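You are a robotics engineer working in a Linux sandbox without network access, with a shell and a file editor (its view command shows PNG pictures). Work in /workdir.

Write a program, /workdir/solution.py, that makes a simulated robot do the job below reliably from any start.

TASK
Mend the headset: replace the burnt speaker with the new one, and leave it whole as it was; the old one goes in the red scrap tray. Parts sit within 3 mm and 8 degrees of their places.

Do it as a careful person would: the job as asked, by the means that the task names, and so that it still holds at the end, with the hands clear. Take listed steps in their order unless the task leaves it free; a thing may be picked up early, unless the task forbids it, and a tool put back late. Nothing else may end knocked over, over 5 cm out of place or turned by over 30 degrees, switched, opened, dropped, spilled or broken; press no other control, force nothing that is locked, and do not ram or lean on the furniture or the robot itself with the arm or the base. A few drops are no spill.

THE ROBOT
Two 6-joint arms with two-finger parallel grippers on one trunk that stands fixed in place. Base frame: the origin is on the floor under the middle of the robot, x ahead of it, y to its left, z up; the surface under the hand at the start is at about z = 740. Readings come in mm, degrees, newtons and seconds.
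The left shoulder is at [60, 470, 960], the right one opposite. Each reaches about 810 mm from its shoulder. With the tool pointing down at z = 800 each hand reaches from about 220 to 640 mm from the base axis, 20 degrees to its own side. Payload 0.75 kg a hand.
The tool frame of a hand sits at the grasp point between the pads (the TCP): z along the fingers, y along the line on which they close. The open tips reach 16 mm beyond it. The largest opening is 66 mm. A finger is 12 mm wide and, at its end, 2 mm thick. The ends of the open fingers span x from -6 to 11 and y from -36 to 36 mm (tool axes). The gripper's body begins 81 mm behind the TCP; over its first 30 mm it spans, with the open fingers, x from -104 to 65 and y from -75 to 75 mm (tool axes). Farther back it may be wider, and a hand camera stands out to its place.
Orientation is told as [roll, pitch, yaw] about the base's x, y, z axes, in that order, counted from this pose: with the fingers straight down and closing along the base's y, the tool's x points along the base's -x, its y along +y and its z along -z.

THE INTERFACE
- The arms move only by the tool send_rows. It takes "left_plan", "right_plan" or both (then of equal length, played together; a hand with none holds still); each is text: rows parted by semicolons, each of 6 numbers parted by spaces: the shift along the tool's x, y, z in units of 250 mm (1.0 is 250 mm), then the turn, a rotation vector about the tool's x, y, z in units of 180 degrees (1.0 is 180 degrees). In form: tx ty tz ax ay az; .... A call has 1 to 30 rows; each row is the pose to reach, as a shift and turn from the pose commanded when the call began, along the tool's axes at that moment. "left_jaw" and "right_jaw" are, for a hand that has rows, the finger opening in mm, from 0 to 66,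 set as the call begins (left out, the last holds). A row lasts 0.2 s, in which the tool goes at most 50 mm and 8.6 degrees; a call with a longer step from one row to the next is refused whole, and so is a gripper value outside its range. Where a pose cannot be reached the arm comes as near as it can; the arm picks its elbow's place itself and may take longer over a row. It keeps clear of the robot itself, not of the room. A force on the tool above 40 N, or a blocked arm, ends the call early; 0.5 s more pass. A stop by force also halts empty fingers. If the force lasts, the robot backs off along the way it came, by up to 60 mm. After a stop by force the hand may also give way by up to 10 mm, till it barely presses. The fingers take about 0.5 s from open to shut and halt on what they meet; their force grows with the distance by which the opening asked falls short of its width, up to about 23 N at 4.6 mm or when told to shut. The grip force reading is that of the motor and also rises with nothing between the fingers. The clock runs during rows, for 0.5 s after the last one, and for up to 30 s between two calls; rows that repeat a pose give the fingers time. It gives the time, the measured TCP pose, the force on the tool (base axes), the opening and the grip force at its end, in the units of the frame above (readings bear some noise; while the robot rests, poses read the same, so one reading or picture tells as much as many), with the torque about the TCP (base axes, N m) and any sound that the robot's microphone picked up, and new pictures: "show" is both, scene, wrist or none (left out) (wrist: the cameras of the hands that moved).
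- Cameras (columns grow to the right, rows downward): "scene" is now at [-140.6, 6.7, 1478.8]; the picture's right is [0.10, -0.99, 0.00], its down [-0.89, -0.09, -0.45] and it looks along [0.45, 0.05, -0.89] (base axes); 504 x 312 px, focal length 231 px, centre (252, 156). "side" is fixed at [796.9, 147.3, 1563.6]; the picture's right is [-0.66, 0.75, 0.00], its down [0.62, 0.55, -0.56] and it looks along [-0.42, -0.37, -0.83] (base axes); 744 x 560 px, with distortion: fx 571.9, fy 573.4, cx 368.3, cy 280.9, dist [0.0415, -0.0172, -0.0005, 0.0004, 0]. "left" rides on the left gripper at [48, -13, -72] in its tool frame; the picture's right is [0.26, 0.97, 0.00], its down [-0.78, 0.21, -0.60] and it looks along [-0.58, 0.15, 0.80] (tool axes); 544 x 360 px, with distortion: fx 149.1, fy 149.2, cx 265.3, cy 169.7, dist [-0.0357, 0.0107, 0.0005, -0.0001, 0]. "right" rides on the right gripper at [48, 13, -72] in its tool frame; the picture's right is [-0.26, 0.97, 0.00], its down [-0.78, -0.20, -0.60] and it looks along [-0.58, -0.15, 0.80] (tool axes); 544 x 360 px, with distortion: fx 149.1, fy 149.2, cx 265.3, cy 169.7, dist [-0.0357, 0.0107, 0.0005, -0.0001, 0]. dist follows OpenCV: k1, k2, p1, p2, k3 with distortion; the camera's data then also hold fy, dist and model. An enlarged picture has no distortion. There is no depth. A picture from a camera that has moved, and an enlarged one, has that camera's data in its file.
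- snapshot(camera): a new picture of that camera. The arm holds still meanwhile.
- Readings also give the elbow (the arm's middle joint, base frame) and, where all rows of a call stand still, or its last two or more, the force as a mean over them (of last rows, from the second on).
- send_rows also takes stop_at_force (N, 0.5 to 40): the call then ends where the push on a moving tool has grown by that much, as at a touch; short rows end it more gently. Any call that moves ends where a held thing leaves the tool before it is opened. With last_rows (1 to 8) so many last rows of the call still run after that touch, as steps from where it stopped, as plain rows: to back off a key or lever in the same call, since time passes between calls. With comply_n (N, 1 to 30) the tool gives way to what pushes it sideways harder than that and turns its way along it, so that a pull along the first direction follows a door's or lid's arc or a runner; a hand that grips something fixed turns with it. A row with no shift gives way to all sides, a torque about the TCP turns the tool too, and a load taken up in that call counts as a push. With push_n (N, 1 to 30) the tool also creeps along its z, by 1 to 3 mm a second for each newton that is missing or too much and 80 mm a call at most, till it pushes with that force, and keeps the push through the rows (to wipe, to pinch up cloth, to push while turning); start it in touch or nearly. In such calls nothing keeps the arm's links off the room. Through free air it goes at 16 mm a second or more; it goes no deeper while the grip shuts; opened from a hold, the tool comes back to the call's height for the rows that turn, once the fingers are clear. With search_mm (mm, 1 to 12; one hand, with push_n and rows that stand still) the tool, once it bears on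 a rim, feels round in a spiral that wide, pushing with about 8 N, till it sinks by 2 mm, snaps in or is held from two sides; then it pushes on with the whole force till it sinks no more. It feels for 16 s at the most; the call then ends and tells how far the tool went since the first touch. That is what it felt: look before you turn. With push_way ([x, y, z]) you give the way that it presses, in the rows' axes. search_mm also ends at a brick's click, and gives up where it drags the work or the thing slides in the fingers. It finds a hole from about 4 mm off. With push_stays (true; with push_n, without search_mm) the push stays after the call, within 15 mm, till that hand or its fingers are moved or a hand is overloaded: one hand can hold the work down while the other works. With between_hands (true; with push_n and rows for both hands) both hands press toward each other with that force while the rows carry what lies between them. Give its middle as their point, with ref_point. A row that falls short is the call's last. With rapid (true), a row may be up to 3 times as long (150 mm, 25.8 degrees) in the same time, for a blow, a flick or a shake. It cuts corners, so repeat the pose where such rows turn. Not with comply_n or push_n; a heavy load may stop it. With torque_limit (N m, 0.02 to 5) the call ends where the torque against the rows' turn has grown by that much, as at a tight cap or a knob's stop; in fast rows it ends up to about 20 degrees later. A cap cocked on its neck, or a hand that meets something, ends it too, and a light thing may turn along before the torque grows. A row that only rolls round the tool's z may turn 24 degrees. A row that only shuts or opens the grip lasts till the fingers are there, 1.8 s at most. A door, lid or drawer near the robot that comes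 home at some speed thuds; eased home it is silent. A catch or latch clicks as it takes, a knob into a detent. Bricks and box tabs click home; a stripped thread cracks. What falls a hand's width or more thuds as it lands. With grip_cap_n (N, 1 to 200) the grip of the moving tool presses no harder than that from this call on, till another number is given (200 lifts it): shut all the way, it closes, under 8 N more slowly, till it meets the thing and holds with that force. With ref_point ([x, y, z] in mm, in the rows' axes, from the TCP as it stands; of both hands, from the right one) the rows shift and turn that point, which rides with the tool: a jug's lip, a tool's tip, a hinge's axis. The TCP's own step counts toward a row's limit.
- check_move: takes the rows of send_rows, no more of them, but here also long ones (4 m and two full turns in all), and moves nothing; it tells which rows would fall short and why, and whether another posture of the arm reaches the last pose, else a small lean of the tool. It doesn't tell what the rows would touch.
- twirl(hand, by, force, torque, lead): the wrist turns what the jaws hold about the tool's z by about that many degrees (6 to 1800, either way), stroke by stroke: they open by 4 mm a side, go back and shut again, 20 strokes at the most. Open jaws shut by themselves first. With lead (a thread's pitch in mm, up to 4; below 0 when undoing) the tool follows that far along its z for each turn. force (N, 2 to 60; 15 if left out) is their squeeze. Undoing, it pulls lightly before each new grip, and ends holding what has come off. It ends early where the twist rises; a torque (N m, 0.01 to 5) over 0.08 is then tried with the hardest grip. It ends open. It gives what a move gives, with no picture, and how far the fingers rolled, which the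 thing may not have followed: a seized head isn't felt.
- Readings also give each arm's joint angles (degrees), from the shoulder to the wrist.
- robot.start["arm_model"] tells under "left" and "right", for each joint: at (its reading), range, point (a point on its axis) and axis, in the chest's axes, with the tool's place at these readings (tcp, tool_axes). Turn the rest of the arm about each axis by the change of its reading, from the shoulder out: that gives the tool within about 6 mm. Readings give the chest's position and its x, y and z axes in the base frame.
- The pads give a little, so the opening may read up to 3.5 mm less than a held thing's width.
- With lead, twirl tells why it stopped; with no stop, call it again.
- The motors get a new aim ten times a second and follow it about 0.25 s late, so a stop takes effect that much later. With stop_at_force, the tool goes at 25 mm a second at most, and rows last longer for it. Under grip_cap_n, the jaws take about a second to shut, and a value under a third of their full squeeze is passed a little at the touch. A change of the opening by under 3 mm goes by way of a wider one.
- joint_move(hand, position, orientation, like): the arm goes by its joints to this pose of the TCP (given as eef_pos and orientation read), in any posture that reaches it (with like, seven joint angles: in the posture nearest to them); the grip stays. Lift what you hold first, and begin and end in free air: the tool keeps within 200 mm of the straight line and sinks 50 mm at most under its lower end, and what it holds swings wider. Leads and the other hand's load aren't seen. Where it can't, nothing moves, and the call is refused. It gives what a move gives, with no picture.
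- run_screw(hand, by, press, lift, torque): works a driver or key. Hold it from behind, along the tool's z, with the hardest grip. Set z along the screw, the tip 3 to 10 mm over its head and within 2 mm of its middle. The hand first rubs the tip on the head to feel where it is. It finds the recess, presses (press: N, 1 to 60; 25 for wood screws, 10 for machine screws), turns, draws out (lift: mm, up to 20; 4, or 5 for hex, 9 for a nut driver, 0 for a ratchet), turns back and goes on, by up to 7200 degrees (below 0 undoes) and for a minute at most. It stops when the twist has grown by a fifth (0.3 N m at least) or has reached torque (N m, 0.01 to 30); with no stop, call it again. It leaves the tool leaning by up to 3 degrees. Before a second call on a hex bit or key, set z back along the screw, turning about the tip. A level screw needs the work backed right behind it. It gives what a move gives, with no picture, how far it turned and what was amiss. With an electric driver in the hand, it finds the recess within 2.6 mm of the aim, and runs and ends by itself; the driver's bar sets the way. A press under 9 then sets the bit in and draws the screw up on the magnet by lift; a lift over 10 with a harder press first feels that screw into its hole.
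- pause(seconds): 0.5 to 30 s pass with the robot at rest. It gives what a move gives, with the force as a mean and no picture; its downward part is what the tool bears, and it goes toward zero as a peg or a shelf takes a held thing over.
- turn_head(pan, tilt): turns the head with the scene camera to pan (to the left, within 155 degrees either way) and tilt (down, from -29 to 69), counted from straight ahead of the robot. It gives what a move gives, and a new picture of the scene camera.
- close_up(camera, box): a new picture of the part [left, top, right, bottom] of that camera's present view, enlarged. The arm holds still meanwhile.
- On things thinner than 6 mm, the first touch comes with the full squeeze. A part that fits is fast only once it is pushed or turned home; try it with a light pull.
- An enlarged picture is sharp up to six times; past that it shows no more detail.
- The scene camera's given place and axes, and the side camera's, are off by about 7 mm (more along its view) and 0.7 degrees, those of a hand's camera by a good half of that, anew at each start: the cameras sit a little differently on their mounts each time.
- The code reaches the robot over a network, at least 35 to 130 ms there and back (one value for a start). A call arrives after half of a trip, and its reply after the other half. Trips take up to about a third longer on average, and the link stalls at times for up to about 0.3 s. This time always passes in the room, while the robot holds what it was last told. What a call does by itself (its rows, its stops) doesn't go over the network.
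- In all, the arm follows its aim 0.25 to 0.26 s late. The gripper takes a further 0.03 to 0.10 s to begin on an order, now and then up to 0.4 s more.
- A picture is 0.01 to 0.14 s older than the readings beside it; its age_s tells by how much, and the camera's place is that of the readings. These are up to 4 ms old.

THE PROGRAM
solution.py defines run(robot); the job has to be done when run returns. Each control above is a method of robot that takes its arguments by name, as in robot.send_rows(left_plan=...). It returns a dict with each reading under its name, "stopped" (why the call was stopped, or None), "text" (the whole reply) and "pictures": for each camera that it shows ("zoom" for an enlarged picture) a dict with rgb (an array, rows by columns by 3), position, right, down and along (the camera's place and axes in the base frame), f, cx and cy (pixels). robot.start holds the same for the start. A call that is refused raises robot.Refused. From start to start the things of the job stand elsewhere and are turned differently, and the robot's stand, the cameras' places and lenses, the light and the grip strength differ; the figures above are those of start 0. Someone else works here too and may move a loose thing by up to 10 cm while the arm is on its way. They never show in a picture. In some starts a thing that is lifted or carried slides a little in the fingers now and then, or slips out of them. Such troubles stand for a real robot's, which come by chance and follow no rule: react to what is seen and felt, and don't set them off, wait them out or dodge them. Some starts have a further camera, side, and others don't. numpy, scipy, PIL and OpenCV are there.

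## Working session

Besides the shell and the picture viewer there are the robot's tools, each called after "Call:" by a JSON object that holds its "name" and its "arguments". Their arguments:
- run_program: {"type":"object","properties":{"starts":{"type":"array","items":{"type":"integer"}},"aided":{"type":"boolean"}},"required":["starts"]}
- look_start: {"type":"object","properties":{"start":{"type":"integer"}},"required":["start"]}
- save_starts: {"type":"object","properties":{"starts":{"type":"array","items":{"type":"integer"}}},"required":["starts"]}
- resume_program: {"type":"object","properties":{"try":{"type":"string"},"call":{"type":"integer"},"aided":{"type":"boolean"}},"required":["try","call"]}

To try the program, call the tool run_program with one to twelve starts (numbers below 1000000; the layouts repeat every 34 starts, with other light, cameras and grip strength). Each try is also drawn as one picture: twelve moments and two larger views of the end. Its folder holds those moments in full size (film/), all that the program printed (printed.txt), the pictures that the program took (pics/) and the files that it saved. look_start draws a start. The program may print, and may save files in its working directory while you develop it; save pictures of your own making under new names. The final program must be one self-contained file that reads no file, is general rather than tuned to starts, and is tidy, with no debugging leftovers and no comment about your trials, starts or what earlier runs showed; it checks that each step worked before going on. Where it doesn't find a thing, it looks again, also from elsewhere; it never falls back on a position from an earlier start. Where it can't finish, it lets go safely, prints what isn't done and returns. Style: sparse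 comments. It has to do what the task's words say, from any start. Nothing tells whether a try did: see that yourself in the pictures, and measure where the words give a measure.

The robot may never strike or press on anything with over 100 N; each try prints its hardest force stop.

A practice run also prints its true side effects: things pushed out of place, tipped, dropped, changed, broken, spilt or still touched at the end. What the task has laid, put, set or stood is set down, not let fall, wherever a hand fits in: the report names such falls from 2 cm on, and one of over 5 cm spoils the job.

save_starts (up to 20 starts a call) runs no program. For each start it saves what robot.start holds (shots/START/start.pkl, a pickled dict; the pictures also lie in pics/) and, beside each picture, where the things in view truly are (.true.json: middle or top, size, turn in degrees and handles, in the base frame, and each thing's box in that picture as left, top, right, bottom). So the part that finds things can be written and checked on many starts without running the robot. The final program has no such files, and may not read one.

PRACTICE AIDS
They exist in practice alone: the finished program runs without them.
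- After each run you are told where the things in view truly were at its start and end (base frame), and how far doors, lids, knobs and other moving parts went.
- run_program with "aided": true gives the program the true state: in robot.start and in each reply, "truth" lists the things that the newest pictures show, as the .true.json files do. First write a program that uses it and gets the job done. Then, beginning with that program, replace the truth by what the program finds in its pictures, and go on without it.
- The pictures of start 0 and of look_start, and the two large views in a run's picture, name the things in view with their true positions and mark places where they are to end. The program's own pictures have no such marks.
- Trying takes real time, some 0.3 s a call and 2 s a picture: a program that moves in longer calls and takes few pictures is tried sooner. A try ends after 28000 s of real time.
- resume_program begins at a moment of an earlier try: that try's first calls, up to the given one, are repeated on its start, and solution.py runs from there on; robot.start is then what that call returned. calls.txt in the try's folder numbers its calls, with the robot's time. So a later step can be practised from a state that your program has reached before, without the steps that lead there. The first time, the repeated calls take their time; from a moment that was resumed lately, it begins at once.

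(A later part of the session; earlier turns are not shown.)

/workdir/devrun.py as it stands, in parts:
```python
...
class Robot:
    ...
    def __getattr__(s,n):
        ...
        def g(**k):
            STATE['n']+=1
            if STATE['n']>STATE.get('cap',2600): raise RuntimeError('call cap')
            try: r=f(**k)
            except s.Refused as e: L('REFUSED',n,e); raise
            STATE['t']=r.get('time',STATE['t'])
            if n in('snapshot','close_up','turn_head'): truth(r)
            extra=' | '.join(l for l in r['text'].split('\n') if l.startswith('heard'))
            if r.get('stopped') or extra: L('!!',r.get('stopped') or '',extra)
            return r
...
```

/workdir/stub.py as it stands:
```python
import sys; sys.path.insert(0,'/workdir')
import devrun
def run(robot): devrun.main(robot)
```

View /workdir/pics/m1.png

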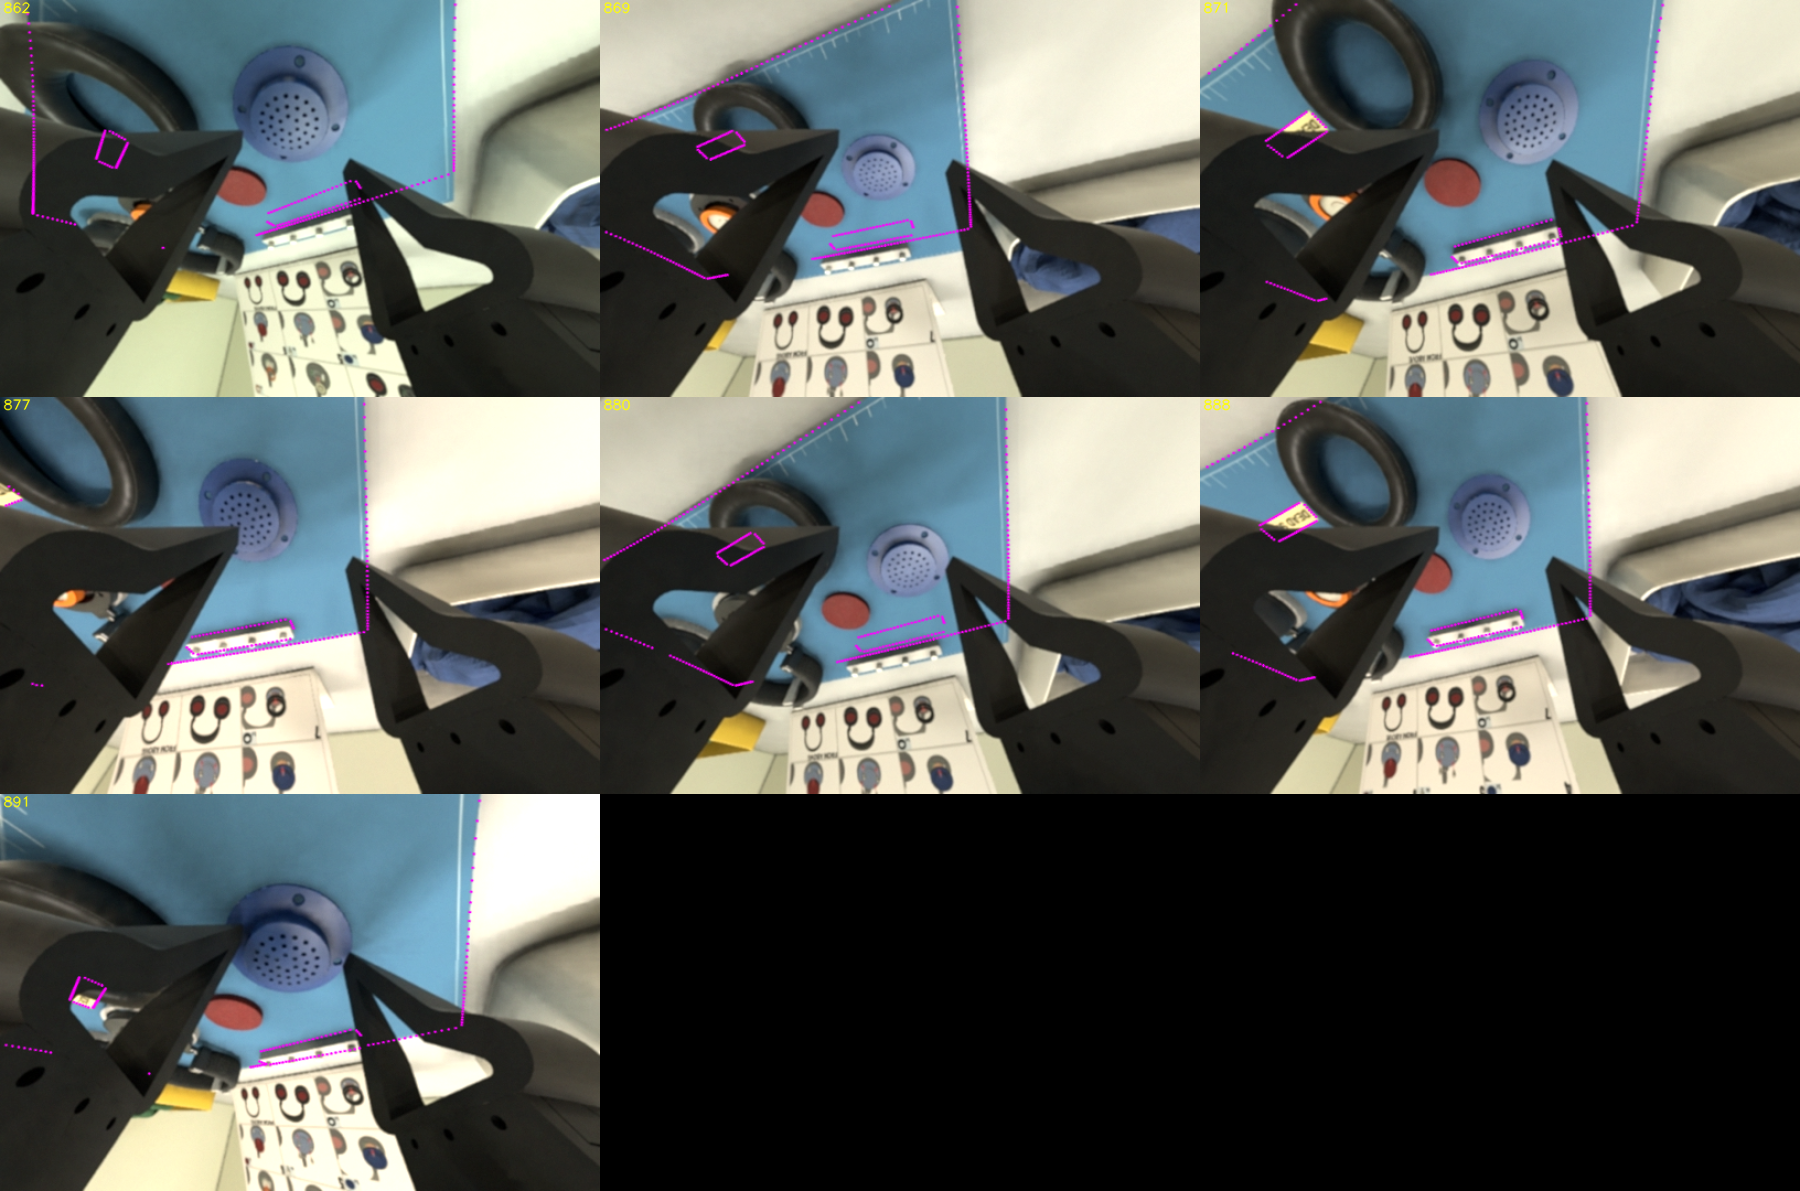

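```bash
cd /workdir; sed -i "s/STATE.get('cap',2600)/STATE.get('cap',1700)/" devrun.py; cp stub.py solution.py
```

```text
(no output)
```

Call:
{"name": "run_program", "arguments": {"starts": [115,140,141,142,145,146,147,150,151,155,157,136], "aided": true}}

```text
start 115: the program ran to its end; ended at 888 s after 788 calls; force stops 0; side effects: none; picture: runs/050_start115/film.png
truly, at the start (base frame, mm): new speaker middle [286.0, -243.0, 747.0], turned -14.0 degrees; red dust screen middle [423.0, 20.0, 777.0], turned -90.0 degrees; black ear pad middle [423.0, 20.0, 780.0], turned -90.0 degrees; scrap top [409.0, -270.0, 755.0], turned -79.0 degrees; blue project board middle [452.0, 2.0, 765.0], turned -90.0 degrees; black headset middle [482.0, -49.0, 772.0], turned -90.0 degrees; red scrap tray middle [409.0, -270.0, 760.0], turned -79.0 degrees
truly, at the end (base frame, mm): new speaker middle [424.0, 22.0, 770.0], turned 56.0 degrees; orange gasket middle [424.0, 22.0, 776.0], turned -89.0 degrees; blue speaker plate middle [423.0, 210.0, 757.0], turned -91.0 degrees; white pin middle [557.0, 157.0, 762.0], turned -82.0 degrees; white pin middle [557.0, 117.0, 762.0], turned -20.0 degrees; white pin middle [557.0, 77.0, 762.0], turned -93.0 degrees; white pin middle [557.0, 197.0, 762.0], turned -21.0 degrees; red dust screen middle [453.0, 122.0, 755.0], turned -90.0 degrees; black ear pad middle [356.0, 119.0, 764.0], turned -92.0 degrees; burnt speaker middle [413.0, -266.0, 762.0], turned -80.0 degrees; scrap top [409.0, -270.0, 755.0], turned -79.0 degrees; red scrap tray middle [409.0, -270.0, 760.0], turned -79.0 degrees; blue t-shirt middle [619.0, 464.0, 773.0]; green t-shirt middle [620.0, -472.0, 773.0]; cream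 basket middle [632.0, 470.0, 770.0], turned -90.0 degrees; yellow basket middle [632.0, -466.0, 770.0], turned -90.0 degrees
Stopped: no hand gets at the plate. Not done: fit the plate; fit the pin; fit the pin; fit the pin; fit the pin; fit the dust screen; fit the ear pad.

start 140: the program ran to its end; ended at 801 s after 963 calls; force stops 0; side effects: none; picture: runs/050_start140/film.png
truly, at the start (base frame, mm): new speaker middle [328.0, -184.0, 758.0], turned -30.0 degrees; red dust screen middle [423.0, 20.0, 777.0], turned -90.0 degrees; black ear pad middle [423.0, 20.0, 780.0], turned -90.0 degrees; scrap top [487.0, -238.0, 755.0], turned -90.0 degrees; red scrap tray middle [487.0, -238.0, 760.0], turned -90.0 degrees; blue project board middle [452.0, 2.0, 765.0], turned -90.0 degrees; black headset middle [482.0, -49.0, 772.0], turned -90.0 degrees; green t-shirt middle [619.0, -472.0, 773.0]; yellow basket middle [632.0, -466.0, 770.0], turned -90.0 degrees
truly, at the end (base frame, mm): new speaker middle [423.0, 21.0, 770.0], turned -72.0 degrees; blue speaker plate middle [424.0, 21.0, 775.0], turned -91.0 degrees; white pin middle [447.0, -2.0, 772.0], turned -81.0 degrees; white pin middle [447.0, 44.0, 772.0], turned -88.0 degrees; white pin middle [401.0, 45.0, 772.0], turned -127.0 degrees; white pin middle [400.0, -2.0, 771.0], turned -96.0 degrees; red dust screen middle [424.0, 21.0, 779.0], turned -91.0 degrees; black ear pad middle [424.0, 21.0, 782.0], turned -93.0 degrees; burnt speaker middle [490.0, -235.0, 762.0], turned -90.0 degrees; scrap top [487.0, -238.0, 755.0], turned -90.0 degrees; red scrap tray middle [487.0, -238.0, 760.0], turned -90.0 degrees; blue t-shirt middle [619.0, 464.0, 773.0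]; green t-shirt middle [619.0, -472.0, 773.0]; cream basket middle [632.0, 470.0, 770.0], turned -90.0 degrees; yellow basket middle [632.0, -466.0, 770.0], turned -90.0 degrees

start 141: the program ran to its end; ended at 856 s after 955 calls; force stops 0; side effects: none; picture: runs/050_start141/film.png
truly, at the start (base frame, mm): new speaker middle [393.0, -310.0, 749.0], turned 56.0 degrees; red dust screen middle [423.0, 20.0, 777.0], turned -90.0 degrees; black ear pad middle [423.0, 20.0, 780.0], turned -90.0 degrees; scrap top [487.0, -238.0, 755.0], turned -90.0 degrees; red scrap tray middle [487.0, -238.0, 760.0], turned -90.0 degrees; blue project board middle [452.0, 2.0, 765.0], turned -90.0 degrees; black headset middle [482.0, -49.0, 772.0], turned -90.0 degrees; green t-shirt middle [619.0, -472.0, 773.0]; yellow basket middle [632.0, -466.0, 770.0], turned -90.0 degrees; headset leaflet middle [734.0, -16.0, 873.0], turned -92.0 degrees
truly, at the end (base frame, mm): new speaker middle [424.0, 22.0, 770.0], turned 35.0 degrees; blue speaker plate middle [424.0, 21.0, 775.0], turned -91.0 degrees; white pin middle [447.0, -2.0, 771.0], turned -76.0 degrees; white pin middle [448.0, 44.0, 771.0], turned -74.0 degrees; white pin middle [400.0, -1.0, 771.0], turned -100.0 degrees; red dust screen middle [424.0, 21.0, 779.0], turned -92.0 degrees; black ear pad middle [424.0, 21.0, 782.0], turned -93.0 degrees; burnt speaker middle [487.0, -238.0, 762.0], turned -87.0 degrees; scrap top [487.0, -238.0, 755.0], turned -90.0 degrees; red scrap tray middle [487.0, -238.0, 760.0], turned -90.0 degrees; green t-shirt middle [619.0, -472.0, 773.0]; blue t-shirt middle [619.0, 464.0, 773.0]; yellow basket middle [632.0, -466.0, 770.0],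 turned -90.0 degrees; cream basket middle [632.0, 470.0, 770.0], turned -90.0 degrees; black headset middle [482.0, -49.0, 774.0], turned -91.0 degrees

start 142: the program ran to its end; ended at 887 s after 1061 calls; force stops 1, the hardest at 40 N; side effects: none; picture: runs/050_start142/film.png
truly, at the start (base frame, mm): new speaker middle [354.0, -243.0, 758.0], turned -61.0 degrees; red dust screen middle [423.0, 20.0, 777.0], turned -90.0 degrees; black ear pad middle [423.0, 20.0, 780.0], turned -90.0 degrees; scrap top [487.0, -238.0, 755.0], turned -90.0 degrees; blue project board middle [452.0, 2.0, 765.0], turned -90.0 degrees; black headset middle [482.0, -49.0, 772.0], turned -90.0 degrees; red scrap tray middle [487.0, -238.0, 760.0], turned -90.0 degrees; green t-shirt middle [619.0, -472.0, 773.0]; yellow basket middle [632.0, -466.0, 770.0], turned -90.0 degrees
truly, at the end (base frame, mm): new speaker middle [424.0, 21.0, 770.0], turned -2.0 degrees; blue speaker plate middle [424.0, 22.0, 775.0], turned -91.0 degrees; white pin middle [447.0, -2.0, 772.0], turned -78.0 degrees; white pin middle [448.0, 44.0, 771.0], turned -63.0 degrees; red dust screen middle [424.0, 22.0, 779.0], turned -90.0 degrees; black ear pad middle [424.0, 22.0, 782.0], turned -95.0 degrees; burnt speaker middle [491.0, -235.0, 762.0], turned -92.0 degrees; scrap top [487.0, -238.0, 755.0], turned -90.0 degrees; red scrap tray middle [487.0, -238.0, 760.0], turned -90.0 degrees; blue t-shirt middle [619.0, 464.0, 773.0]; green t-shirt middle [619.0, -472.0, 773.0]; cream basket middle [632.0, 470.0, 770.0], turned -90.0 degrees; yellow basket middle [632.0, -466.0, 770.0], turned -90.0 degrees; black headset middle [482.0, -49.0, 774.0], turned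 -91.0 degrees

start 145: the program ran to its end; ended at 943 s after 1098 calls; force stops 0; side effects: none; picture: runs/050_start145/film.png
truly, at the start (base frame, mm): new speaker middle [335.0, 68.0, 758.0], turned -20.0 degrees; red dust screen middle [423.0, 20.0, 777.0], turned -90.0 degrees; black ear pad middle [423.0, 20.0, 780.0], turned -90.0 degrees; scrap top [487.0, -238.0, 755.0], turned -90.0 degrees; black headset middle [482.0, -49.0, 772.0], turned -90.0 degrees; blue project board middle [452.0, 2.0, 765.0], turned -90.0 degrees; red scrap tray middle [487.0, -238.0, 760.0], turned -90.0 degrees
truly, at the end (base frame, mm): new speaker middle [425.0, 22.0, 770.0], turned -19.0 degrees; blue speaker plate middle [424.0, 21.0, 775.0], turned -91.0 degrees; white pin middle [447.0, -2.0, 772.0], turned -76.0 degrees; white pin middle [449.0, 45.0, 772.0], turned -90.0 degrees; white pin middle [402.0, 46.0, 773.0], turned -73.0 degrees; white pin middle [401.0, -1.0, 772.0], turned -132.0 degrees; red dust screen middle [424.0, 21.0, 779.0], turned -91.0 degrees; black ear pad middle [425.0, 22.0, 782.0], turned -95.0 degrees; burnt speaker middle [490.0, -236.0, 762.0], turned -93.0 degrees; scrap top [487.0, -238.0, 755.0], turned -90.0 degrees; red scrap tray middle [487.0, -238.0, 760.0], turned -90.0 degrees; blue t-shirt middle [619.0, 464.0, 773.0]; green t-shirt middle [619.0, -472.0, 773.0]; cream basket middle [632.0, 470.0, 770.0], turned -90.0 degrees; yellow basket middle [632.0, -466.0, 770.0], turned -90.0 degrees; black headset middle [482.0, -49.0, 774.0], turned -91.0 degrees

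start 146: the program ran to its end; ended at 1033 s after 1210 calls; force stops 0; side effects: none; picture: runs/050_start146/film.png
truly, at the start (base frame, mm): new speaker middle [348.0, -230.0, 758.0], turned 142.0 degrees; red dust screen middle [423.0, 20.0, 777.0], turned -90.0 degrees; black ear pad middle [423.0, 20.0, 780.0], turned -90.0 degrees; scrap top [444.0, -281.0, 755.0], turned 18.0 degrees; blue project board middle [452.0, 2.0, 765.0], turned -90.0 degrees; red scrap tray middle [444.0, -281.0, 760.0], turned 18.0 degrees; black headset middle [482.0, -49.0, 772.0], turned -90.0 degrees
truly, at the end (base frame, mm): new speaker middle [424.0, 21.0, 770.0], turned 98.0 degrees; blue speaker plate middle [423.0, 21.0, 775.0], turned -91.0 degrees; white pin middle [446.0, -2.0, 772.0], turned -77.0 degrees; white pin middle [400.0, 45.0, 772.0], turned -117.0 degrees; red dust screen middle [423.0, 21.0, 779.0], turned -90.0 degrees; black ear pad middle [423.0, 21.0, 782.0], turned -94.0 degrees; burnt speaker middle [444.0, -277.0, 762.0], turned -91.0 degrees; scrap top [444.0, -281.0, 755.0], turned 18.0 degrees; red scrap tray middle [444.0, -281.0, 760.0], turned 18.0 degrees; green t-shirt middle [620.0, -472.0, 773.0]; blue t-shirt middle [619.0, 464.0, 773.0]; yellow basket middle [632.0, -466.0, 770.0], turned -90.0 degrees; cream basket middle [632.0, 470.0, 770.0], turned -90.0 degrees; black headset middle [481.0, -49.0, 774.0], turned -91.0 degrees

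start 147: the program ran to its end; ended at 989 s after 1183 calls; force stops 0; side effects: none; picture: runs/050_start147/film.png
truly, at the start (base frame, mm): new speaker middle [321.0, -246.0, 758.0], turned -162.0 degrees; red dust screen middle [423.0, -30.0, 777.0], turned -90.0 degrees; black ear pad middle [423.0, -30.0, 780.0], turned -90.0 degrees; scrap top [389.0, -359.0, 753.0], turned -14.0 degrees; blue project board middle [452.0, -48.0, 765.0], turned -90.0 degrees; red scrap tray middle [389.0, -360.0, 758.0], turned -14.0 degrees; black headset middle [482.0, -99.0, 772.0], turned -90.0 degrees; green t-shirt middle [619.0, -522.0, 773.0]; yellow basket middle [632.0, -516.0, 770.0], turned -90.0 degrees
truly, at the end (base frame, mm): new speaker middle [423.0, -29.0, 770.0], turned -101.0 degrees; blue speaker plate middle [423.0, -29.0, 775.0], turned -91.0 degrees; white pin middle [447.0, -6.0, 772.0], turned -62.0 degrees; white pin middle [400.0, -5.0, 771.0], turned -108.0 degrees; red dust screen middle [423.0, -29.0, 779.0], turned -94.0 degrees; black ear pad middle [423.0, -29.0, 782.0], turned -91.0 degrees; burnt speaker middle [393.0, -362.0, 760.0], turned -91.0 degrees; scrap top [385.0, -363.0, 753.0], turned -13.0 degrees; red scrap tray middle [385.0, -364.0, 757.0], turned -13.0 degrees; blue t-shirt middle [619.0, 414.0, 773.0]; green t-shirt middle [619.0, -522.0, 773.0]; cream basket middle [632.0, 420.0, 770.0], turned -90.0 degrees; yellow basket middle [632.0, -516.0, 770.0], turned -90.0 degrees; black headset middle [481.0, -99.0, 774.0], turned -91.0 degrees

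start 150: the program ran to its end; ended at 1289 s after 1594 calls; force stops 17, the hardest at 58 N; side effects: none; picture: runs/050_start150/film.png
truly, at the start (base frame, mm): new speaker middle [338.0, 56.0, 758.0], turned -35.0 degrees; blue speaker plate middle [423.0, 20.0, 773.0], turned -90.0 degrees; red dust screen middle [423.0, 20.0, 777.0], turned -90.0 degrees; black ear pad middle [423.0, 20.0, 780.0], turned -90.0 degrees; scrap top [487.0, -238.0, 755.0], turned -90.0 degrees; blue project board middle [452.0, 2.0, 765.0], turned -90.0 degrees; black headset middle [482.0, -49.0, 772.0], turned -90.0 degrees; red scrap tray middle [487.0, -238.0, 760.0], turned -90.0 degrees; blue t-shirt middle [619.0, 464.0, 773.0]; headset leaflet middle [756.0, -36.0, 873.0], turned -92.0 degrees
truly, at the end (base frame, mm): new speaker middle [428.0, 3.0, 770.0], turned -36.0 degrees; blue speaker plate middle [428.0, 2.0, 775.0], turned -90.0 degrees; white pin middle [452.0, -21.0, 772.0], turned -81.0 degrees; white pin middle [405.0, -21.0, 770.0], turned -97.0 degrees; red dust screen middle [428.0, 2.0, 778.0], turned -20.0 degrees; black ear pad middle [428.0, 3.0, 782.0], turned -95.0 degrees; burnt speaker middle [491.0, -254.0, 762.0], turned -93.0 degrees; scrap top [493.0, -254.0, 755.0], turned -90.0 degrees; red scrap tray middle [493.0, -254.0, 760.0], turned -90.0 degrees; blue t-shirt middle [619.0, 464.0, 773.0]; green t-shirt middle [619.0, -472.0, 773.0]; cream basket middle [632.0, 470.0, 770.0], turned -90.0 degrees; yellow basket middle [632.0, -466.0, 770.0], turned -90.0 degrees; black headset middle [488.0, -66.0, 776.0], turned -90.0 degrees

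start 151: the program ran to its end; ended at 988 s after 1099 calls; force stops 0; side effects: none; picture: runs/050_start151/film.png
truly, at the start (base frame, mm): new speaker middle [336.0, -261.0, 758.0], turned -86.0 degrees; red dust screen middle [423.0, 20.0, 777.0], turned -90.0 degrees; black ear pad middle [423.0, 20.0, 780.0], turned -90.0 degrees; scrap top [430.0, -265.0, 755.0], turned -77.0 degrees; blue project board middle [452.0, 2.0, 765.0], turned -90.0 degrees; red scrap tray middle [430.0, -265.0, 760.0], turned -77.0 degrees; black headset middle [482.0, -49.0, 772.0], turned -90.0 degrees; green t-shirt middle [619.0, -472.0, 773.0]; yellow basket middle [632.0, -466.0, 770.0], turned -90.0 degrees
truly, at the end (base frame, mm): new speaker middle [424.0, 22.0, 770.0], turned -32.0 degrees; orange gasket middle [501.0, 241.0, 754.0], turned -89.0 degrees; blue speaker plate middle [420.0, 213.0, 757.0], turned -93.0 degrees; white pin middle [557.0, 197.0, 762.0], turned -81.0 degrees; white pin middle [557.0, 117.0, 762.0], turned -19.0 degrees; white pin middle [557.0, 157.0, 762.0], turned -127.0 degrees; red dust screen middle [462.0, 121.0, 755.0], turned -90.0 degrees; black ear pad middle [366.0, 119.0, 764.0], turned -91.0 degrees; burnt speaker middle [431.0, -263.0, 762.0], turned -82.0 degrees; scrap top [430.0, -265.0, 755.0], turned -77.0 degrees; red scrap tray middle [430.0, -265.0, 760.0], turned -77.0 degrees; green t-shirt middle [619.0, -472.0, 773.0]; blue t-shirt middle [619.0, 464.0, 773.0]; yellow basket middle [632.0, -466.0, 770.0], turned -90.0 degrees; cream basket middle [632.0, 470.0, 770.0], turned -90.0 degrees; black headset middle [482.0, -49.0, 774.0], turned -91.0 degrees
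Stopped: the gasket does not go into its place. Not done: fit the gasket; fit the plate; fit the pin; fit the pin; fit the pin; fit the pin; fit the dust screen; fit the ear pad.

start 155: the program ran to its end; ended at 958 s after 1014 calls; force stops 0; side effects: none; picture: runs/050_start155/film.png
truly, at the start (base frame, mm): new speaker middle [309.0, -229.0, 758.0], turned -134.0 degrees; red dust screen middle [423.0, 20.0, 777.0], turned -90.0 degrees; black ear pad middle [423.0, 20.0, 780.0], turned -90.0 degrees; scrap top [431.0, -231.0, 755.0], turned 61.0 degrees; red scrap tray middle [431.0, -231.0, 760.0], turned 61.0 degrees; black headset middle [482.0, -49.0, 772.0], turned -90.0 degrees; blue project board middle [452.0, 2.0, 765.0], turned -90.0 degrees; headset leaflet middle [735.0, -56.0, 873.0], turned -86.0 degrees; green t-shirt middle [619.0, -472.0, 773.0]
truly, at the end (base frame, mm): new speaker middle [424.0, 21.0, 770.0], turned -175.0 degrees; blue speaker plate middle [424.0, 21.0, 775.0], turned -91.0 degrees; white pin middle [447.0, -2.0, 772.0], turned -85.0 degrees; white pin middle [448.0, 44.0, 771.0], turned -79.0 degrees; white pin middle [401.0, 45.0, 772.0], turned -97.0 degrees; white pin middle [400.0, -1.0, 772.0], turned -98.0 degrees; red dust screen middle [424.0, 21.0, 779.0], turned -90.0 degrees; black ear pad middle [424.0, 22.0, 782.0], turned -93.0 degrees; burnt speaker middle [436.0, -228.0, 762.0], turned -78.0 degrees; scrap top [431.0, -231.0, 755.0], turned 62.0 degrees; red scrap tray middle [431.0, -231.0, 760.0], turned 62.0 degrees; green t-shirt middle [619.0, -472.0, 773.0]; blue t-shirt middle [619.0, 464.0, 773.0]; yellow basket middle [632.0, -466.0, 770.0], turned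 -90.0 degrees; cream basket middle [632.0, 470.0, 770.0], turned -90.0 degrees; black headset middle [482.0, -49.0, 774.0], turned -91.0 degrees

start 157: the program ran to its end; ended at 930 s after 1036 calls; force stops 0; side effects: none; picture: runs/050_start157/film.png
truly, at the start (base frame, mm): new speaker middle [472.0, -239.0, 758.0], turned 135.0 degrees; red dust screen middle [423.0, 20.0, 777.0], turned -90.0 degrees; black ear pad middle [423.0, 20.0, 780.0], turned -90.0 degrees; scrap top [320.0, -104.0, 755.0], turned 89.0 degrees; blue project board middle [452.0, 2.0, 765.0], turned -90.0 degrees; black headset middle [482.0, -49.0, 772.0], turned -90.0 degrees; red scrap tray middle [320.0, -104.0, 760.0], turned 89.0 degrees
truly, at the end (base frame, mm): new speaker middle [423.0, 21.0, 770.0], turned 138.0 degrees; blue speaker plate middle [424.0, 21.0, 775.0], turned -91.0 degrees; white pin middle [447.0, -3.0, 772.0], turned -76.0 degrees; white pin middle [447.0, 44.0, 772.0], turned -63.0 degrees; white pin middle [400.0, -2.0, 771.0], turned -100.0 degrees; red dust screen middle [424.0, 21.0, 778.0], turned -90.0 degrees; black ear pad middle [424.0, 21.0, 782.0], turned -92.0 degrees; burnt speaker middle [319.0, -110.0, 762.0], turned -122.0 degrees; scrap top [320.0, -104.0, 755.0], turned 89.0 degrees; green t-shirt middle [619.0, -472.0, 773.0]; blue t-shirt middle [619.0, 464.0, 773.0]; red scrap tray middle [320.0, -104.0, 760.0], turned 89.0 degrees; yellow basket middle [632.0, -466.0, 770.0], turned -90.0 degrees; cream basket middle [632.0, 470.0, 770.0], turned -90.0 degrees; black headset middle [482.0, -49.0, 774.0], turned -91.0 degrees

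start 136: the program ran to its end; ended at 1164 s after 1358 calls; force stops 1, the hardest at 40 N; side effects: none; picture: runs/050_start136/film.png
truly, at the start (base frame, mm): new speaker middle [298.0, -28.0, 753.0], turned -30.0 degrees; red dust screen middle [423.0, -80.0, 777.0], turned -90.0 degrees; black ear pad middle [423.0, -80.0, 780.0], turned -90.0 degrees; scrap top [477.0, -321.0, 755.0], turned -6.0 degrees; red scrap tray middle [477.0, -321.0, 760.0], turned -6.0 degrees; black headset middle [482.0, -149.0, 772.0], turned -90.0 degrees; blue project board middle [452.0, -98.0, 765.0], turned -90.0 degrees; green t-shirt middle [619.0, -572.0, 773.0]; yellow basket middle [632.0, -566.0, 770.0], turned -90.0 degrees; headset leaflet middle [744.0, -74.0, 873.0], turned -85.0 degrees
truly, at the end (base frame, mm): new speaker middle [412.0, -89.0, 770.0], turned -39.0 degrees; orange gasket middle [412.0, -89.0, 775.0], turned -114.0 degrees; blue speaker plate middle [413.0, -88.0, 775.0], turned -94.0 degrees; white pin middle [435.0, -113.0, 772.0], turned -85.0 degrees; white pin middle [544.0, -33.0, 762.0], turned -84.0 degrees; white pin middle [359.0, -26.0, 755.0], turned -98.0 degrees; red dust screen middle [491.0, -156.0, 755.0], turned -89.0 degrees; black ear pad middle [353.0, 22.0, 764.0], turned -91.0 degrees; burnt speaker middle [466.0, -332.0, 762.0], turned -89.0 degrees; scrap top [467.0, -331.0, 755.0], turned -6.0 degrees; red scrap tray middle [467.0, -331.0, 760.0], turned -6.0 degrees; black headset middle [470.0, -159.0, 774.0], turned -91.0 degrees; blue t-shirt middle [619.0, 364.0, 773.0]; cream basket middle [632.0, 370.0, 770.0], turned -90.0 degrees; green t-shirt middle [619.0, -572.0, 773.0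]; blue project board middle [440.0, -108.0, 765.0], turned -90.0 degrees
Stopped: the right arm cannot reach [130.  94. 806.]. Not done: fit the pin; fit the pin; fit the pin; fit the dust screen; fit the ear pad.
```

```bash
cd /workdir; cp -r src bak/src_050run; python3 ev.py 050; cat ls.sh
```

```text
## start115 pin@425*(nogive:484 Lost:486) plate@910(Lost:922 locate:925 Trou:974 locate:977 Trou:1027 locate:1030 Trou:1079 locate:1082 Trou:1134 locate:1137 Trou:1189 locate:1192 Trou:1242)
## start136 pin@229*(nogive:285 Lost:287) pin@467*(nogive:518 Lost:520 eased:607 again:639) new@819(refused:834 refused:836 refused:838 refused:841 refused:843 refused:845 refused:848 refused:850 refused:852 refused:855 refused:857 refused:859 refused:862 ..) gasket@957(unseated:1032) pin@1302(FORCE:1345 Lost:1347 locate:1351 again:1494 again:1586 again:1677 again:1768 again:1856 again:1947 again:2037 again:2124 again:2212 again:2299 ..)
## start140 gasket@817(unseated:882)
## start141 pad@11*(nogive:59 Lost:61) pin@176*(nogive:221 Lost:223)
## start142 pin@450*(nogive:497 Lost:499) gasket@840(unseated:936) gasket@937(unseated:999) gasket@1001(inspect:1050) pin@1291*(FORCE:1326)
## start145 pin@508*(nogive:555 Lost:557 nogive:606 Lost:608) gasket@913(unseated:1005) plate@1080(Lost:1092 locate:1095) pad@1633**(SLIP:1658 Lost:1660 locate:1664 Lost:1679 locate:1682 Lost:1697 locate:1700 Lost:1715 locate:1718)
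## start146 pin@452*(nogive:501 Lost:503) new@777(again:840) gasket@902(again:997 unseated:1028) gasket@1029(unseated:1105) gasket@1107(inspect:1151) gasket@1164(unseated:1231) gasket@1233(inspect:1279) screen@1844*(Lost:1854 locate:1857)
## start147 pin@251*(Lost:299 locate:317 right:340 swing:394) pin@654*(nogive:713 Lost:715) gasket@1075(unseated:1138) pin@1425*(nogive:1548 press:1552) pad@1811*(Lost:1823 locate:1826 press:1917)
## start150 pin@137*(nogive:194 Lost:196) pin@555*(Lost:589 nogive:636 Lost:638) new@903(unseated:968) gasket@1028(unseated:1134) gasket@1135(unseated:1236) gasket@1238(inspect:1282) gasket@1293(unseated:1354) gasket@1356(inspect:1400) plate@1488(again:1586) screen@2019(Lost:2030 locate:2033 FORCE:2106 FORCE:2108 FORCE:2122 FORCE:2137 FORCE:2152 FORCE:2167 FORCE:2176 again:2191 FORCE:2200 FORCE:2215 FORCE:2230 ..) screen@2420*(Lost:2428 locate:2431 Lost:2457 locate:2460) pad@2543*(Lost:2556 locate:2559 Lost:2589 locate:2592 Lost:2650 locate:2653 Lost:2669 locate:2672)
## start151 pin@375*(nogive:434 Lost:436) pin@553*(nogive:602 Lost:604) gasket@968(unseated:1049) gasket@1050(unseated:1142) gasket@1144(inspect:1190) gasket@1203(unseated:1281) gasket@1283(inspect:1331) gasket@1344(unseated:1422) gasket@1424(inspect:1470) gasket@1483(unseated:1574) gasket@1576(inspect:1619) gasket@1632(unseated:1699) gasket@1701(inspect:1745)
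## start155 pin@474*(nogive:520 Lost:522 nogive:571 Lost:573) gasket@915(again:1023)
## start157 pin@130*(nogive:174 Lost:176 nogive:225 Lost:227) pin@435*(again:562) gasket@947(unseated:1019)
#!/bin/bash
# ls.sh RUN from to [grep -v pattern]
sed -n "$2,$3p" runs/$1/dev.txt | grep -v -E "${4:-ZZZ}" | sed -E 's/ +/ /g; s/ call [0-9]+//; s/ d \[[^]]*\]//' | cut -c1-125
```

```bash
cd /workdir; ./ls.sh 050_start115 910 976 "glide"; echo; grep -n "look #" runs/050_start115/dev.txt | tail -32 | sed -E 's/ +/ /g' | cut -c1-60 | paste - - 
```

```text
 495.4 === CARRY plate
 495.4 PICK ['plate']
 495.4 plan left cost 1.2 yaw -50 lean 12 off [0.0 -0.0 0.7] goal [0.2 1.2 777.4]
 496.7 l go [0.2 2.0 796.7] miss [0.1 -0.5 -0.8] 
 497.9 l go [21.2 91.3 796.7] miss [2.2 0.4 1.5] 
 499.2 l go [6.5 191.6 796.7] miss [2.4 -0.2 3.8] 
 500.0 l go [6.5 191.6 788.1] miss [1.3 0.5 1.3] 
 501.6 grip 62 -> 61.7
 501.6 look #108 0.46 jump [15.5 -5.8 18.2]
 501.6 zoom #109
 501.6 match PLATE [8.0 191.5 761.9] t[1.6 1.1] y4.2 q0.15
 501.6 measure False [-0.4 190.2 758.3] t[0.4 0.1] y-1.0 TRUE [0 190 757] t0 y-91.0
 501.6 raised Lost 
 505.5 l go [22.1 185.2 835.0] miss [1.2 0.3 3.0] 
 507.1 grip 66 -> 66.0
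 507.1 LOCATE ['plate']
 508.1 l go [-26.0 214.1 835.0] miss [1.8 -1.7 3.5] 
 508.9 l go [-26.0 214.1 835.0] miss [0.4 -0.5 0.8] 
 508.9 look #110 0.50 jump [-8.9 -0.1 11.5]
 508.9 search [-79 106 757]0.28 [-99 96 747]0.27 [-77 90 756]0.27 [-100 89 744]0.26
 508.9 hunt None
 514.3 l go [2.0 155.3 835.0] miss [-1.1 -0.2 -1.2] 
 514.3 look #111 0.40 jump [0.2 -0.1 0.1]
 514.3 search [125 308 752]0.52 [124 308 752]0.51 [127 308 752]0.47 [100 330 753]0.35
 514.3 zoom #112
 514.3 match PLATE [125.2 307.5 754.1] t[-39.4 3.3] y-70.8 q0.17
 514.3 hunt None
 522.9 l go [21.6 217.4 835.0] miss [3.7 2.1 2.7] 
 523.7 l go [21.6 217.4 835.0] miss [-0.7 -0.4 -0.8] 
 523.7 look #113 0.32 jump [-0.7 0.1 -1.6]
 523.7 search [5 172 759]0.33 [4 170 759]0.32 [5 173 759]0.31 [4 183 757]0.31
 523.7 hunt None
 528.7 l go [-35.1 185.4 835.0] miss [0.1 -3.8 3.0] 
 529.5 l go [-35.1 185.4 835.0] miss [-1.1 0.4 -1.1] 
 529.5 look #114 0.48 jump [0.8 -4.5 -1.7]
 529.5 search [-3 182 760]0.28 [-83 104 756]0.26 [-8 187 759]0.25 [-1 184 758]0.25
 529.5 hunt None
 535.5 l go [-35.3 181.3 850.0] miss [0.7 -0.2 2.1] 
 537.0 l go [-132.5 399.8 930.0] miss [2.0 -0.8 5.8] 
 537.0 headzoom #115
 537.0 search [-24 -2 781]0.32 [-73 -5 757]0.31 [-24 -5 781]0.30 [-31 -1 788]0.29
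 537.0 hunt None
 537.0 headzoom #116
 537.0 search [-24 -4 781]0.31 [-30 -4 789]0.29 [-40 -0 773]0.27 [-25 -3 781]0.27
 537.0 hunt None
 548.2 r go [-20.0 -270.0 860.0] miss [-0.8 0.8 0.4] 
 548.2 look #117 0.94 jump [-1.3 1.5 0.1]
 549.3 r go [-20.0 -270.0 860.0] miss [1.0 0.1 -0.0] 
 549.3 look #118 0.93 jump [-0.4 0.3 0.1]
 549.3 search [170 -67 758]0.30 [151 -410 746]0.28 [170 -67 758]0.26 [170 -68 757]0.26
 549.3 hunt None
 555.1 r go [-131.2 -460.2 930.0] miss [1.1 0.0 5.7] 
 556.7 l go [-20.0 190.0 860.0] miss [-1.3 -0.4 -1.0] 
 556.7 look #119 0.44 jump [0.4 -0.2 0.3]
 556.7 look #120 0.47 jump [2.9 -0.6 4.8]
 556.7 search [182 67 750]0.96 [179 101 752]0.96 [179 101 752]0.95 [182 147 749]0.94
 556.7 zoom #121
 556.7 match PLATE [181.6 69.3 752.4] t[-0.7 38.6] y-7.3 q0.75
 556.7 zoom #122
 556.7 match PLATE [179.5 100.4 753.6] t[-0.8 38.3] y-0.8 q0.46
 556.7 zoom #123
 556.7 match PLATE [180.6 146.2 752.2] t[-0.7 38.7] y-2.4 q0.75
 556.7 hunt ('PLATE', '[180.6 146.2 752.2] t[-0.7 38.7] y-2.4 TRUE [0 190 757] t0 y-91.0')
 556.7 PICK ['plate']
 556.7 raised Trouble no hand gets at the plate
 572.6 l go [-16.4 187.7 864.4] miss [0.1 -0.4 -0.3] 
 574.0 grip 66 -> 66.0

1033: 637.7 look #139 0.50 jump [-4.3 3.4 -2.9]	1037: 642.8 look #140 0.34 jump [0.2 -0.2 0.3]
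1044: 651.4 look #142 0.30 jump [-0.4 -0.2 0.0]	1049: 656.7 look #143 0.57 jump [0.7 -5.3 -1.7]
1061: 672.6 look #146 0.94 jump [0.3 0.2 -0.1]	1062: 672.6 look #147 0.93 jump [-0.0 0.0 -0.0]
1067: 679.6 look #148 0.50 jump [1.8 2.1 3.8]	1069: 681.0 look #149 0.53 jump [-0.3 -1.4 0.4]
1084: 697.1 look #153 0.30 jump [0.0 -0.2 0.2]	1093: 706.2 look #156 0.40 jump [-0.9 0.3 -0.9]
1097: 710.3 look #157 0.48 jump [3.9 -5.5 -5.6]	1104: 716.8 look #159 0.31 jump [-0.2 -0.3 0.2]
1116: 731.3 look #162 0.94 jump [0.2 0.2 -0.2]	1117: 731.3 look #163 0.94 jump [0.0 0.0 0.0]
1122: 738.1 look #164 0.52 jump [-3.9 4.8 7.6]	1124: 739.6 look #165 0.50 jump [0.6 -0.7 -0.7]
1140: 758.2 look #169 0.53 jump [-5.4 2.1 -2.9]	1145: 764.0 look #170 0.32 jump [0.1 -0.4 0.4]
1152: 772.3 look #172 0.29 jump [-0.1 -0.2 -0.1]	1157: 777.8 look #173 0.57 jump [3.9 -5.5 -0.8]
1171: 795.3 look #177 0.94 jump [0.3 0.4 -0.1]	1172: 795.3 look #178 0.94 jump [0.0 0.0 -0.0]
1177: 802.5 look #179 0.50 jump [-0.0 3.5 3.0]	1179: 804.0 look #180 0.50 jump [0.3 -0.8 0.2]
1194: 823.0 look #184 0.29 jump [-0.1 -0.3 0.2]	1201: 832.5 look #186 0.46 jump [-3.0 5.6 -1.9]
1205: 837.6 look #187 0.34 jump [-0.2 0.1 0.4]	1212: 846.0 look #189 0.28 jump [-0.2 -0.5 0.0]
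1224: 863.5 look #192 0.94 jump [0.6 0.6 -1.0]	1225: 863.5 look #193 0.94 jump [0.1 0.0 0.0]
1230: 870.7 look #194 0.51 jump [2.6 -5.7 1.0]	1232: 872.2 look #195 0.50 jump [-0.3 0.5 1.1]
```

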